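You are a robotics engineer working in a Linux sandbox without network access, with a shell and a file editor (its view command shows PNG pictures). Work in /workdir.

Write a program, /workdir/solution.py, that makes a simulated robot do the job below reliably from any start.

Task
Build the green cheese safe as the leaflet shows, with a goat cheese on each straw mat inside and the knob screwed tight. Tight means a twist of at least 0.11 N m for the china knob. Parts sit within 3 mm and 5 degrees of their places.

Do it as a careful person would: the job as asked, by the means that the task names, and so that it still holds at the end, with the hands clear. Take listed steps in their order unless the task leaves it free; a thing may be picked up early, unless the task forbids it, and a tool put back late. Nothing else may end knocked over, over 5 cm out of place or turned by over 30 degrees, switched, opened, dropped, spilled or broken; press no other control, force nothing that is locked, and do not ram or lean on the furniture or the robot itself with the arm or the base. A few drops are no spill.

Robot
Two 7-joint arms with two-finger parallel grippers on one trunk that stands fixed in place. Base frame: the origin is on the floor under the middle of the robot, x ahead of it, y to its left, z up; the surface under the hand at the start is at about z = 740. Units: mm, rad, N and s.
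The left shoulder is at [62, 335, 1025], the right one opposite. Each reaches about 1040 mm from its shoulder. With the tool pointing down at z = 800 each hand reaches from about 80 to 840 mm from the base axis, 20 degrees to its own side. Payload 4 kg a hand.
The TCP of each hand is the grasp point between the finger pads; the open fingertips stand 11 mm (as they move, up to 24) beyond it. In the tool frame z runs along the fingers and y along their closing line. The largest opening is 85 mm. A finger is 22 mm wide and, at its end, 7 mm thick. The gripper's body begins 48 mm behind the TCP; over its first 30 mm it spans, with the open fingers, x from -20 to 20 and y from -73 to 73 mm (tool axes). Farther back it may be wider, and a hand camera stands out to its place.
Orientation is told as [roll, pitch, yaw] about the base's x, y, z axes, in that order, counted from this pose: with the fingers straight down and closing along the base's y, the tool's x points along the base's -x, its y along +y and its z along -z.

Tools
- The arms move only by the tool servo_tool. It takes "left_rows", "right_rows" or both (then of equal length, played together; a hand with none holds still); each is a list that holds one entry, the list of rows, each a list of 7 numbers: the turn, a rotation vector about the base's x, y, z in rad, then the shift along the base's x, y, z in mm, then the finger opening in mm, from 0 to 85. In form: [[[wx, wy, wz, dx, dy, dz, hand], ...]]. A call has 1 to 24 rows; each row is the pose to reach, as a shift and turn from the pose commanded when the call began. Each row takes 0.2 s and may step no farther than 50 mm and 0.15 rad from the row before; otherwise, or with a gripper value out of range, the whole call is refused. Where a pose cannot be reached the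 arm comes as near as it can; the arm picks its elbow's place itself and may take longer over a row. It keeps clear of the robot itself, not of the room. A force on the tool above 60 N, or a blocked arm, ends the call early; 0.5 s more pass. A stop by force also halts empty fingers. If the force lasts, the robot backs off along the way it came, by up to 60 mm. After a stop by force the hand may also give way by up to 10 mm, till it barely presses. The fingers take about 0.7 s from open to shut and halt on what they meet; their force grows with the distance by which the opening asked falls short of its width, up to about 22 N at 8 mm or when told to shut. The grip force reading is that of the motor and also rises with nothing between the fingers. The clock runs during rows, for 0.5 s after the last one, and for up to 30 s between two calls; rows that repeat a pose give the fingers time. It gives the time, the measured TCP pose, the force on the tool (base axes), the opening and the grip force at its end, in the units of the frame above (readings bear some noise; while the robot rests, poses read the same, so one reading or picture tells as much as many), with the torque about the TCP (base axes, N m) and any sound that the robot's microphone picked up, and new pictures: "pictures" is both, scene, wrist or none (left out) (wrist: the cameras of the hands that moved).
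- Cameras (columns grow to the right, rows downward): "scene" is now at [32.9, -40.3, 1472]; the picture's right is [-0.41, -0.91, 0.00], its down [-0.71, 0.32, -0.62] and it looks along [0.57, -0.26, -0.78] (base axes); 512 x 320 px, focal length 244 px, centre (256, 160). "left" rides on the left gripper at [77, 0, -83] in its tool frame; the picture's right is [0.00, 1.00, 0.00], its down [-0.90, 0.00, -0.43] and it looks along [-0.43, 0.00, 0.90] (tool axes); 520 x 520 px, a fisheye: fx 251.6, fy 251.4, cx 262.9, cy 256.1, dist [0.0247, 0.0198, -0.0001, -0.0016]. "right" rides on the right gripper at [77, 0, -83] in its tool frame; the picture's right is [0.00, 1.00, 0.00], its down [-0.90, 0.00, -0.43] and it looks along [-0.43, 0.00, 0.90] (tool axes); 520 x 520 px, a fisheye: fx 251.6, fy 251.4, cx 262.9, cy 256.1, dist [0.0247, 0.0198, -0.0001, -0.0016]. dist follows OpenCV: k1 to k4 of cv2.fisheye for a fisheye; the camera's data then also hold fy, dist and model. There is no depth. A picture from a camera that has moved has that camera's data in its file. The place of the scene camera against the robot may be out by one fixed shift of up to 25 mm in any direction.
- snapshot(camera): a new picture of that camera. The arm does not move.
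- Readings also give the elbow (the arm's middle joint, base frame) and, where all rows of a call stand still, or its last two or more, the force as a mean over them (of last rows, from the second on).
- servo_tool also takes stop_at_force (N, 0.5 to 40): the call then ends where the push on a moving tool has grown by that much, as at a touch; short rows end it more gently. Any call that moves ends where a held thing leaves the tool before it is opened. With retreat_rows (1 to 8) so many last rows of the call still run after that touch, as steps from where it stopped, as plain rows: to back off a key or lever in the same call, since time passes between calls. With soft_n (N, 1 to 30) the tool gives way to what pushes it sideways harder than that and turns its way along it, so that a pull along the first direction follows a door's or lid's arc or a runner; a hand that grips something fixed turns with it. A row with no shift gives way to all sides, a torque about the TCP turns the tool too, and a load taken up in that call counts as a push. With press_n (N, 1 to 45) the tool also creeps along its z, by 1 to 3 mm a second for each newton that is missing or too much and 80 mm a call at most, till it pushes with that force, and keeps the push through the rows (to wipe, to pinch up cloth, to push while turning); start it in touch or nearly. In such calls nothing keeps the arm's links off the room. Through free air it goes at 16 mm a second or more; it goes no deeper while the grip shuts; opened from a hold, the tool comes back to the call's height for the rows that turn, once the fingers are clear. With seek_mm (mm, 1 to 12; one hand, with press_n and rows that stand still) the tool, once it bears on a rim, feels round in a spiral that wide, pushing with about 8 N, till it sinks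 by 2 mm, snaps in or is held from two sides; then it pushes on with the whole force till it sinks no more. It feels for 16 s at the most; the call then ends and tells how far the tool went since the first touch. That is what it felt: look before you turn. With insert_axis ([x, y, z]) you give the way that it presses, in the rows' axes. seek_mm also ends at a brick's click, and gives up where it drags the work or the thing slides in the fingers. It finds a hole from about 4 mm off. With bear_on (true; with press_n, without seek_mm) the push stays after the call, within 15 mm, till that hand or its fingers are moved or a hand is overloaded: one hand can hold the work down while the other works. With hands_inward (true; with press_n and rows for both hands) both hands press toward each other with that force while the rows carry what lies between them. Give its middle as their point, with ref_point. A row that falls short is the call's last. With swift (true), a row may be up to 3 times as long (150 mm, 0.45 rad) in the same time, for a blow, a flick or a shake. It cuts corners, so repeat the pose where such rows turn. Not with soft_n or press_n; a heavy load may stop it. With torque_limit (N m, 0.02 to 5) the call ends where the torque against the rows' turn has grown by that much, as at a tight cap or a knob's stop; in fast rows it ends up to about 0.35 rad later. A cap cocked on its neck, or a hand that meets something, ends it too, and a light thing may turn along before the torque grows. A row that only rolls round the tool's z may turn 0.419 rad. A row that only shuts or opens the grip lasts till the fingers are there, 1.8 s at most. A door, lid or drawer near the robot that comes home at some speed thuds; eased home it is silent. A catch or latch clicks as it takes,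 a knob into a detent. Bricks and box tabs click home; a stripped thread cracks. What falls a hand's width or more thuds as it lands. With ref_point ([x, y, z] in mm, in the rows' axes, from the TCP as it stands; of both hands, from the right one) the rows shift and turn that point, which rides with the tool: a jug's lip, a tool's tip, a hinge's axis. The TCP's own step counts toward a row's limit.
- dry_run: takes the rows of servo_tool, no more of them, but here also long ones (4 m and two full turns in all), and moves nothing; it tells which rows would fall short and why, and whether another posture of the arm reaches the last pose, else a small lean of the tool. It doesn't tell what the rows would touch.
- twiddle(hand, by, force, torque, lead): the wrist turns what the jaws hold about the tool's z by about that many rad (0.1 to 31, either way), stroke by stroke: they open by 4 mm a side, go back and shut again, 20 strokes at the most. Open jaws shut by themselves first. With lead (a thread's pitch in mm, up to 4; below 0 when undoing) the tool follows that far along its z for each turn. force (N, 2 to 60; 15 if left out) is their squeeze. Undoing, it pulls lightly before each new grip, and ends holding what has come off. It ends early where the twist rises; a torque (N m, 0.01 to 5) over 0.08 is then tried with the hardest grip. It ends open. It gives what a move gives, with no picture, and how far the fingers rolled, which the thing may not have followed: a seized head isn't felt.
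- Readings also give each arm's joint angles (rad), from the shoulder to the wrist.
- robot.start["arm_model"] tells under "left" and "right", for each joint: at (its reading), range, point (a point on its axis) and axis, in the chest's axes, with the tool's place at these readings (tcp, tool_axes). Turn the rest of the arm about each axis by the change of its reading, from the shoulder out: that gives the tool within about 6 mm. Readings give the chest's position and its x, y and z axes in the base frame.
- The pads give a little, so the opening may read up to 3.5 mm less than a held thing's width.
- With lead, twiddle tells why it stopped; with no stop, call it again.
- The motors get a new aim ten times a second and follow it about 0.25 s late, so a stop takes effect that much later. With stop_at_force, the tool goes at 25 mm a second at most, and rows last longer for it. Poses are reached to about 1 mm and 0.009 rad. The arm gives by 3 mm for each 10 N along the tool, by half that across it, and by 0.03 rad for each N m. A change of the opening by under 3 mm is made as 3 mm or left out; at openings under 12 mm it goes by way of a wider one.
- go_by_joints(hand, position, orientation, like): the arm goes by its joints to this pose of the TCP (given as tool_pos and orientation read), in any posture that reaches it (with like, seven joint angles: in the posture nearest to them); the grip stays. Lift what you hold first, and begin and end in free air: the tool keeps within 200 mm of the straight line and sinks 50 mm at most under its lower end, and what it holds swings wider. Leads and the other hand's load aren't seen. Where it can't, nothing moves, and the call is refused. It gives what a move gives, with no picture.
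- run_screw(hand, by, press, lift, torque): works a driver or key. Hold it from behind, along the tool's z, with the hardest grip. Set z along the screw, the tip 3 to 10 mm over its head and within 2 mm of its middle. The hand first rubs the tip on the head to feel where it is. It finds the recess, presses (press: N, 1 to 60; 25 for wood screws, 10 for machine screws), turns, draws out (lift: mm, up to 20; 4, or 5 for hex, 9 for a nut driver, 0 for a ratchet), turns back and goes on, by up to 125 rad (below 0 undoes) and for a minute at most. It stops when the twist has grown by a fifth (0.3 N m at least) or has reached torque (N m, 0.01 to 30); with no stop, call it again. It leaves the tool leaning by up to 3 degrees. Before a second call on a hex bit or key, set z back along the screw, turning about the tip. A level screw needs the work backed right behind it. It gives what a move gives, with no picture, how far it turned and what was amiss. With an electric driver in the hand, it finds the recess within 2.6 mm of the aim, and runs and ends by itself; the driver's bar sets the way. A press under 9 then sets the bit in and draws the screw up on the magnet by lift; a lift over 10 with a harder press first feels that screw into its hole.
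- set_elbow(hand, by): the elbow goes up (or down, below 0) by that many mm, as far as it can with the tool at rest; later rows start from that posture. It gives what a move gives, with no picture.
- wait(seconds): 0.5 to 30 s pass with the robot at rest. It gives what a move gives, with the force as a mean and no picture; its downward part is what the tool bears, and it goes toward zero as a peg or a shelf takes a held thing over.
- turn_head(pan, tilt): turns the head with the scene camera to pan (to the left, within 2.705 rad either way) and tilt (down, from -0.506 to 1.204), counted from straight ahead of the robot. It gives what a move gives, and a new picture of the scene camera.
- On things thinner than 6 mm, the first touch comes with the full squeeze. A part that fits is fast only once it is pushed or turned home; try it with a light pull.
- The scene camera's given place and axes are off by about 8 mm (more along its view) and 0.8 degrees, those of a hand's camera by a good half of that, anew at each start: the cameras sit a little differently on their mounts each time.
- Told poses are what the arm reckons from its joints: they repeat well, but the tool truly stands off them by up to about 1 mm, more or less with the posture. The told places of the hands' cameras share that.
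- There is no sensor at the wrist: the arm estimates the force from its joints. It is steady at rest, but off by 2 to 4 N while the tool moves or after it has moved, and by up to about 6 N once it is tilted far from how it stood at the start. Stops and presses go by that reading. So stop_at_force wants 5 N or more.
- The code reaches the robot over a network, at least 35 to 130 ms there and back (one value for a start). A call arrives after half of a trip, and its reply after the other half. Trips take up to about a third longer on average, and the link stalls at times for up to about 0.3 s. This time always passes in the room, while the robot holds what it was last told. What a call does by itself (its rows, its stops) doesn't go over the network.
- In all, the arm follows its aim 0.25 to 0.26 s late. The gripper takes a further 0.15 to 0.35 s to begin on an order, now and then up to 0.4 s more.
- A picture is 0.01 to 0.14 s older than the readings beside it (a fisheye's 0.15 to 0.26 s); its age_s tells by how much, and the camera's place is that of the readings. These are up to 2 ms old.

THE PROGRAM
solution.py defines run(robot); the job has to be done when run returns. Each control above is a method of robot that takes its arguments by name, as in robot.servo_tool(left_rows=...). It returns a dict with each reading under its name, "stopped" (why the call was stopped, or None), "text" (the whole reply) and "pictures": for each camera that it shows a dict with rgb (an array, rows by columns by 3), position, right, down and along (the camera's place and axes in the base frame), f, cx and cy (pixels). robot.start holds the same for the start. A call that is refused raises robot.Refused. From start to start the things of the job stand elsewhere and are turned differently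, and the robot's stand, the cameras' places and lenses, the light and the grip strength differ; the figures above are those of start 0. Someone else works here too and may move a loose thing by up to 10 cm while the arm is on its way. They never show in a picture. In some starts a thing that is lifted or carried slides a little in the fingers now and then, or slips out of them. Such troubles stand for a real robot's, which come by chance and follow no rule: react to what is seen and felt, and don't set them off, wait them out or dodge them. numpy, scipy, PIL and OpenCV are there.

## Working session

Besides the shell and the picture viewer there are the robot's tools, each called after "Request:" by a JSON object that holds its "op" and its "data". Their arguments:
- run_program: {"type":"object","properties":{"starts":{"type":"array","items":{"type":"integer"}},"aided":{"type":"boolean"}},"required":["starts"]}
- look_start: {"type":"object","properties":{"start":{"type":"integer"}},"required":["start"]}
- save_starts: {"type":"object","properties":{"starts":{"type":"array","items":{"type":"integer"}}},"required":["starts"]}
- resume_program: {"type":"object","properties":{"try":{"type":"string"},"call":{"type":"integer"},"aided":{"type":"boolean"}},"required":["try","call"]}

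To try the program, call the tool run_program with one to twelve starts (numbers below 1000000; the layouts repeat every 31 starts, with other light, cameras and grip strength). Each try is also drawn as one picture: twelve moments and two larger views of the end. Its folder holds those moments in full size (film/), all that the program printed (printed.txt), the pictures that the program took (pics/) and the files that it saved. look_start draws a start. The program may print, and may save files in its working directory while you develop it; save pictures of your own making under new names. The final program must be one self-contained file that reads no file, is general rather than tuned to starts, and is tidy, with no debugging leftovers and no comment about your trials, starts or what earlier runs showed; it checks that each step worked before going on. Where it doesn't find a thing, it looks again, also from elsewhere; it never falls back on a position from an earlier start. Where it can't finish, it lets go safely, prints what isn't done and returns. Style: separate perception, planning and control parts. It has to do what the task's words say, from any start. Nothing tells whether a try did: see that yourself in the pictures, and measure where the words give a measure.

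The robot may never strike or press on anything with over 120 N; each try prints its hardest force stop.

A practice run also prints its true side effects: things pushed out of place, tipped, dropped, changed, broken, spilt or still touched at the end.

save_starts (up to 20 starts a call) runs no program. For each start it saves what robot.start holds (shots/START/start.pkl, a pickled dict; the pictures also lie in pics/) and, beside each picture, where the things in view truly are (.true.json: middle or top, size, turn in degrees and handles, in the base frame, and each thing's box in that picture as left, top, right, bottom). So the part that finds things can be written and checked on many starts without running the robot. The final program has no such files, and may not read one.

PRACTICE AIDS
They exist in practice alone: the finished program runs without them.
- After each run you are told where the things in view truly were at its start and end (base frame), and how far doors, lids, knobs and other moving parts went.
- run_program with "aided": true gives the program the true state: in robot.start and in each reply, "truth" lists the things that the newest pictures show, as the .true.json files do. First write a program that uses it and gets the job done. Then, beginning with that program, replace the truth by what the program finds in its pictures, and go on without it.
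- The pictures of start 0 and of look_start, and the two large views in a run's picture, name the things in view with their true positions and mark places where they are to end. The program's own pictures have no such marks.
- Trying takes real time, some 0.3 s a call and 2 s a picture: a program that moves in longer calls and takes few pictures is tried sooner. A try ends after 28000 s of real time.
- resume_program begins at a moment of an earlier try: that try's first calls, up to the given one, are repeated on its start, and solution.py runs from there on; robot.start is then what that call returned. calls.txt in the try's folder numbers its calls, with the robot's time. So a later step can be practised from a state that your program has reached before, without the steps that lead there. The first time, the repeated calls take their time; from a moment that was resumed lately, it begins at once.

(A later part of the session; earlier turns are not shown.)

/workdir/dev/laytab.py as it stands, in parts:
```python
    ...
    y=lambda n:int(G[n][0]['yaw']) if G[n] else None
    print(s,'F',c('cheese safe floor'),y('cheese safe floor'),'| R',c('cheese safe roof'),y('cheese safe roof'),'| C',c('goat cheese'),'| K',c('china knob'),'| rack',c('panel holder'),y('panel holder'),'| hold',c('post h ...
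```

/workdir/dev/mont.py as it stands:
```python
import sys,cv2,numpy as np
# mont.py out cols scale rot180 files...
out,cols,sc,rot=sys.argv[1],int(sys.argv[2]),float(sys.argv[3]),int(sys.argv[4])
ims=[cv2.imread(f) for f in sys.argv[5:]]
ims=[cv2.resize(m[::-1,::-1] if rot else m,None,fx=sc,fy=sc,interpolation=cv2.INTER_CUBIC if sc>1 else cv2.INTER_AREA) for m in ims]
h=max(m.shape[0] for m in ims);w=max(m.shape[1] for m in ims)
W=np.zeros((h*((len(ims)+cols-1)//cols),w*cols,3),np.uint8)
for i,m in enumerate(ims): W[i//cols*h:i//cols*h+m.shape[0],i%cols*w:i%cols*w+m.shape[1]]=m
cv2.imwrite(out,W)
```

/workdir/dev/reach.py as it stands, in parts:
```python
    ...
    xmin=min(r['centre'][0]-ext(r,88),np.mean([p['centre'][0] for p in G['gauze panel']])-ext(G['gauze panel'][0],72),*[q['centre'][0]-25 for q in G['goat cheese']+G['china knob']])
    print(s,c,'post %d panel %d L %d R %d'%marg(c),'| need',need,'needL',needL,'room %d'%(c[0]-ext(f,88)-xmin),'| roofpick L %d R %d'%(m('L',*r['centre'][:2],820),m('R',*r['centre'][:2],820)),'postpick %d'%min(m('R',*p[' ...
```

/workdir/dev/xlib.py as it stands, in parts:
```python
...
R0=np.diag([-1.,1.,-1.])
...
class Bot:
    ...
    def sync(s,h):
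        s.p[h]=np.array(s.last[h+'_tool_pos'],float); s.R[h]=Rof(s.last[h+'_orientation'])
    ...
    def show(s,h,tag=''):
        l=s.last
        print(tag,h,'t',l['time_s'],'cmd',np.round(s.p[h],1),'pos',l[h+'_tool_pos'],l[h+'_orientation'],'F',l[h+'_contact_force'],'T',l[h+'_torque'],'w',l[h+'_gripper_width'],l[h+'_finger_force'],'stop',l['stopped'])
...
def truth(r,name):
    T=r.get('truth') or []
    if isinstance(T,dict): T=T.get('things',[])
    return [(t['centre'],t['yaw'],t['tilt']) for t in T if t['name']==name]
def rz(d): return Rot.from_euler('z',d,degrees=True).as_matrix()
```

```bash
cd /workdir; cut -c1-700 runs/008_start1/printed.txt | grep -v '^right_\|^chest\|^head' | head -40; tail -14 runs/008_start1/calls.txt; python3 dev/mont.py v/a.png 3 1 1 runs/008_start1/k_side4.png runs/008_start1/k_top.png runs/008_start1/k_top2.png runs/006_start1/k_side.png runs/006_start1/k_side2.png runs/006_start1/k_side3.png
```

```text
{'by': 12.5, 'force': 20, 'lead': 1.0, 'torque': 0.14} -> {'stopped': None, 'time_s': 381.5, 'left_tool_pos': [525.6, 52.7, 958.2], 'left_orientation': [-0.015, -0.002, 1.255], 'left_contact_force': [-0.1, -1.0, -1.3], 'left_mean force': [-0.41, -0.64, -0.46], 'left_torque': [0.1, 0.03, -0.1], 'left_gripper_width': 49.0, 'left_finger_force': 0.0, 'left_joint angles': [0.291, 0.654, -0.456, 1.285, 0.293, 1.251, 1.134], 'left_elbow': [305.1, 262.8, 1360.1], 'fingers rolled': 12.497, 'strokes': 6}
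TEXT _force: [1.6, 0.8, 0.9]
fingers rolled: 12.497
strokes: 6
[{'name': 'cheese safe roof', 'centre': [526.0, 53.0, 896.0], 'size': [176.0, 176.0, 57.0], 'yaw': -94.0, 'tilt': 0, 'foot_top_z': [867.0, 925.0]}, {'name': 'china knob', 'centre': [526.0, 53.0, 934.0], 'size': [33.0, 33.0, 34.0], 'yaw': -15.0, 'tilt': 0, 'foot_top_z': [917.0, 951.0]}]
{'by': 12.5, 'force': 20, 'lead': 1.0, 'torque': 0.14} -> {'stopped': None, 'time_s': 445.0, 'left_tool_pos': [527.9, 52.9, 957.8], 'left_orientation': [-0.009, 0.001, 1.321], 'left_contact_force': [-1.7, 0.4, 1.2], 'left_mean force': [-1.99, 0.38, 1.03], 'left_torque': [-0.07, -0.14, -0.1], 'left_gripper_width': 49.0, 'left_finger_force': 0.0, 'left_joint angles': [0.309, 0.656, -0.417, 1.269, 0.265, 1.26, 1.093], 'left_elbow': [305.0, 257.9, 1360.0], 'fingers rolled': 12.497, 'strokes': 6}
TEXT ct_force: [1.8, 1.1, 1.2]
fingers rolled: 12.497
strokes: 6
[{'name': 'cheese safe roof', 'centre': [527.0, 53.0, 896.0], 'size': [176.0, 176.0, 57.0], 'yaw': -94.0, 'tilt': 0, 'foot_top_z': [867.0, 925.0]}, {'name': 'china knob', 'centre': [528.0, 53.0, 932.0], 'size': [33.0, 33.0, 34.0], 'yaw': -11.0, 'tilt': 0, 'foot_top_z': [915.0, 949.0]}]
{'by': 12.5, 'force': 20, 'lead': 1.0, 'torque': 0.14} -> {'stopped': 'the twist at the wrist rose to the torque asked for', 'time_s': 490.5, 'left_tool_pos': [529.1, 52.4, 957.8], 'left_orientation': [-0.017, -0.007, 0.403], 'left_contact_force': [-0.5, 0.4, 0.8], 'left_mean force': [0.02, 1.06, 0.61], 'left_torque': [-0.06, 0.03, 0.03], 'left_gripper_width': 49.0, 'left_finger_force': 0.0, 'left_joint angles': [0.199, 0.698, -0.632, 1.271, 0.407, 1.279, 1.913], 'left_elbow': [324.2, 284.0, 1349.1], 'fingers rolled': 7.714, 'strokes': 5}
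TEXT ]
fingers rolled: 7.714
strokes: 5
stopped: the twist at the wrist rose to the torque asked for
[{'name': 'cheese safe roof', 'centre': [527.0, 53.0, 896.0], 'size': [176.0, 176.0, 57.0], 'yaw': -93.0, 'tilt': 0, 'foot_top_z': [867.0, 925.0]}, {'name': 'china knob', 'centre': [528.0, 53.0, 931.0], 'size': [33.0, 33.0, 34.0], 'yaw': -125.0, 'tilt': 0, 'foot_top_z': [914.0, 948.0]}]
{'by': 1.5, 'force': 30, 'lead': 1.0, 'torque': 0.16} -> {'stopped': 'the twist at the wrist rose to the torque asked for', 'time_s': 503.5, 'left_tool_pos': [529.2, 52.3, 958.7], 'left_orientation': [-0.01, -0.007, 0.288], 'left_contact_force': [-1.0, 0.4, 1.9], 'left_mean force': [-0.87, 0.6, 1.71], 'left_torque': [-0.01, -0.14, 0.02], 'left_gripper_width': 49.0, 'left_finger_force': 0.1, 'left_joint angles': [0.19, 0.709, -0.658, 1.262, 0.426, 1.297, 2.016], 'left_elbow': [327.0, 285.2, 1347.1], 'fingers rolled': 0.035, 'strokes': 2}
TEXT ]
fingers rolled: 0.035
strokes: 2
stopped: the twist at the wrist rose to the torque asked for
[{'name': 'cheese safe roof', 'centre': [527.0, 54.0, 896.0], 'size': [176.0, 176.0, 57.0], 'yaw': -93.0, 'tilt': 0, 'foot_top_z': [867.0, 925.0]}, {'name': 'china knob', 'centre': [527.0, 54.0, 931.0], 'size': [33.0, 33.0, 34.0], 'yaw': -127.0, 'tilt': 0, 'foot_top_z': [914.0, 948.0]}]
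181 285.8 s snapshot
182 319.4 s twiddle
183 381.5 s twiddle
184 381.7 s snapshot
185 445.0 s twiddle
186 445.1 s snapshot
187 490.5 s twiddle
188 490.7 s snapshot
189 490.8 s snapshot
190 490.9 s snapshot
191 503.5 s twiddle
192 503.6 s snapshot
193 504.9 s servo_tool
194 505.0 s snapshot
```

View /workdir/v/a.png

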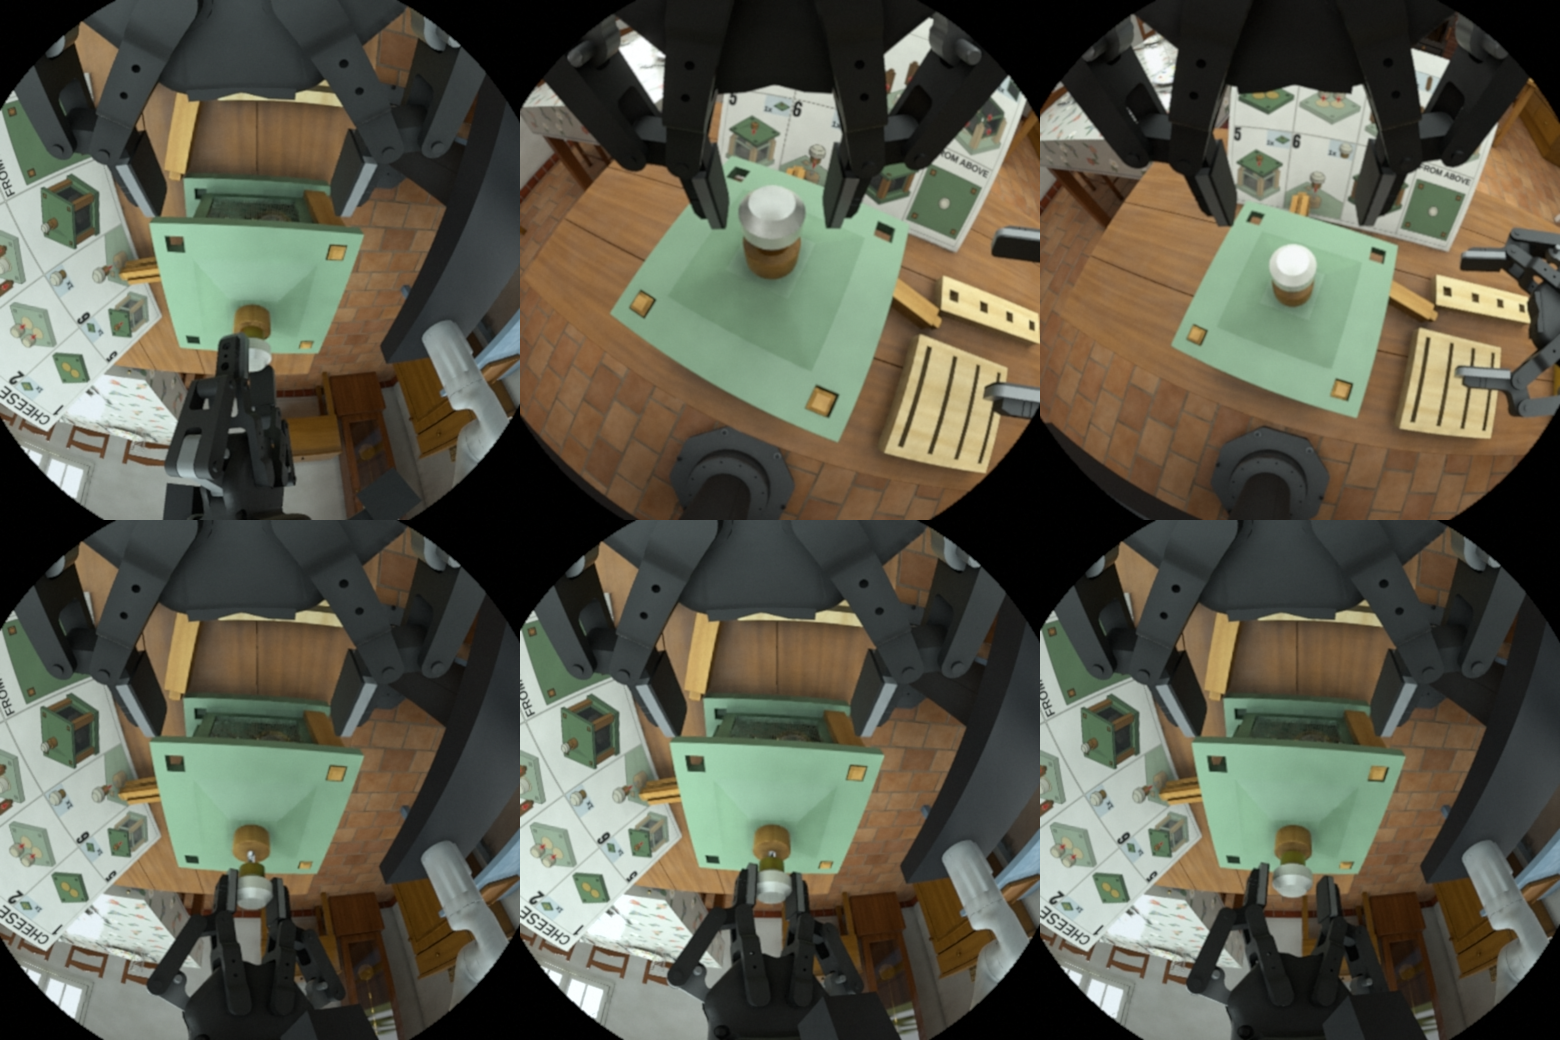

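```bash
cd /workdir; cat > dev/e6.py <<'E'
def run(robot):
    b=Bot(robot); D=np.radians; log=[]; T={}
    def keep(tag):
        log.append((tag,b.last)); pickle.dump(log,open('log.pkl','wb'))
        for n in set(t['name'] for t in b.last.get('truth',[])):
            for t in b.last['truth']:
                if t['name']==n:
                    L=T.setdefault(n,[]); L[:]=[u for u in L if np.linalg.norm(np.subtract(u['centre'],t['centre']))>15]+[t]
    def both(tag,pl,pr,Rl,Rr):
        rows={}; n=1
        for h,p,R in(('left',pl,Rl),('right',pr,Rr)):
            d=np.array(p,float)-b.p[h]; rv=Rot.from_matrix(R@b.R[h].T).as_rotvec(); rows[h]=(rv,d); b.p[h]=np.array(p,float); b.R[h]=R
            n=max(n,int(np.ceil(np.linalg.norm(d)/48)),int(np.ceil(np.linalg.norm(rv)/.145)))
        a={h+'_rows':[[[*map(float,rv*min(i,n)/n),*map(float,d*min(i,n)/n),85.] for i in range(1,n+2)]] for h,(rv,d) in rows.items()}
        b.last=robot.servo_tool(pictures='wrist',**a); keep(tag)
        if 'out of reach' in b.last['text']: print(tag,'SHORT'); b.sync('left'); b.sync('right')
    def ori(yaw,lean=0): return Rot.from_euler('ZY',[yaw,-lean]).as_matrix()@R0
    keep('start')
    both('A',[500,330,1010],[500,-330,1010],ori(.15),ori(-.15))
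    both('C',[580,300,980],[580,-300,980],ori(.15,.3),ori(-.15,.3))
    both('B',[540,120,990],[540,-120,990],ori(0),ori(0))
    c=lambda n,i=0:np.array(T[n][i]['centre'],float)
    F=c('cheese safe floor'); R=c('cheese safe roof'); rack=c('panel holder'); hold=c('post holder'); K=c('china knob')
    def over(p,z,dx=0,dy=0,lim=660): return [min(p[0]+dx,lim),p[1]+dy,z]
    both('P1',over(R,900,0,40),over(hold,950,-20,0,700),ori(.1),ori(-.1))
    both('P2',over(R,880,0,40),over(rack,930,10,0),ori(1.6),ori(-.1))
    both('P3',over(R,890,-30,60),over(F,900,-10,-30),ori(2.9),ori(-.1))
    both('P4',over(K,900,-30,30,680),over(F,900,-20,-30),ori(.3,.1),ori(-1.6))
    both('P5',[470,400,1000],over(F,900,-70,-30),ori(.3,.0),ori(-2.9))
    h='right'
    b.go(h,[500,-250,1000],ori(-1.4)); b.go(h,R=ori(-.1))
    def go(tag,*a,**k):
        b.go(h,*a,pictures='wrist',**k); b.show(h,tag); keep(tag)
        if 'out of reach' in b.last['text']: print(tag,'SHORT'); b.sync(h)
    blocked=any(t['centre'][0]<F[0]-60 and abs(t['centre'][1]-F[1])<125 for t in T['goat cheese']+T['china knob'])
    if F[0]<585 or blocked: return
    post=max(T['grooved post'],key=lambda t:t['centre'][1]); P=np.array(post['centre']); py=(post['yaw']+45)%90-45
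    fy=(T['cheese safe floor'][0]['yaw']+45)%90-45; t=F+rz(fy)@[-68,68,0]
    turn=-90 if int(F[0])%2 else 0
    b.go(h,[min(P[0],690),P[1],950],ori(D(py+turn)),w=40); b.go(h,[P[0],P[1],905]); go('p_above',hold=1); go('p_at',[P[0],P[1],838],hold=1); go('p_grip',w=0,hold=4)
    go('p_lift',[P[0],P[1],870],step=8); b.go(h,[P[0]-40,P[1]+60,950]); b.go(h,[t[0],t[1],950],ori(D(fy+turn))); go('p_over',[t[0],t[1],866],hold=2)
    go('p_in',[t[0],t[1],843],step=3,stop_at_force=10)
    print('before',truth(b.last,'cheese safe floor'))
    for k in range(3): go('drag',b.p[h]+[-30,0,0],step=6); print(truth(b.last,'cheese safe floor'),[p for p in truth(b.last,'grooved post') if p[0][2]>815])
    go('open',w=40,hold=3); go('up',b.p[h]+[0,0,80]); print(truth(b.last,'cheese safe floor'),[p for p in truth(b.last,'grooved post') if p[0][2]>815])
E
cat dev/xlib.py dev/e6.py > solution.py; python3 -c "import ast;ast.parse(open('solution.py').read())"
```

```text
(no output)
```

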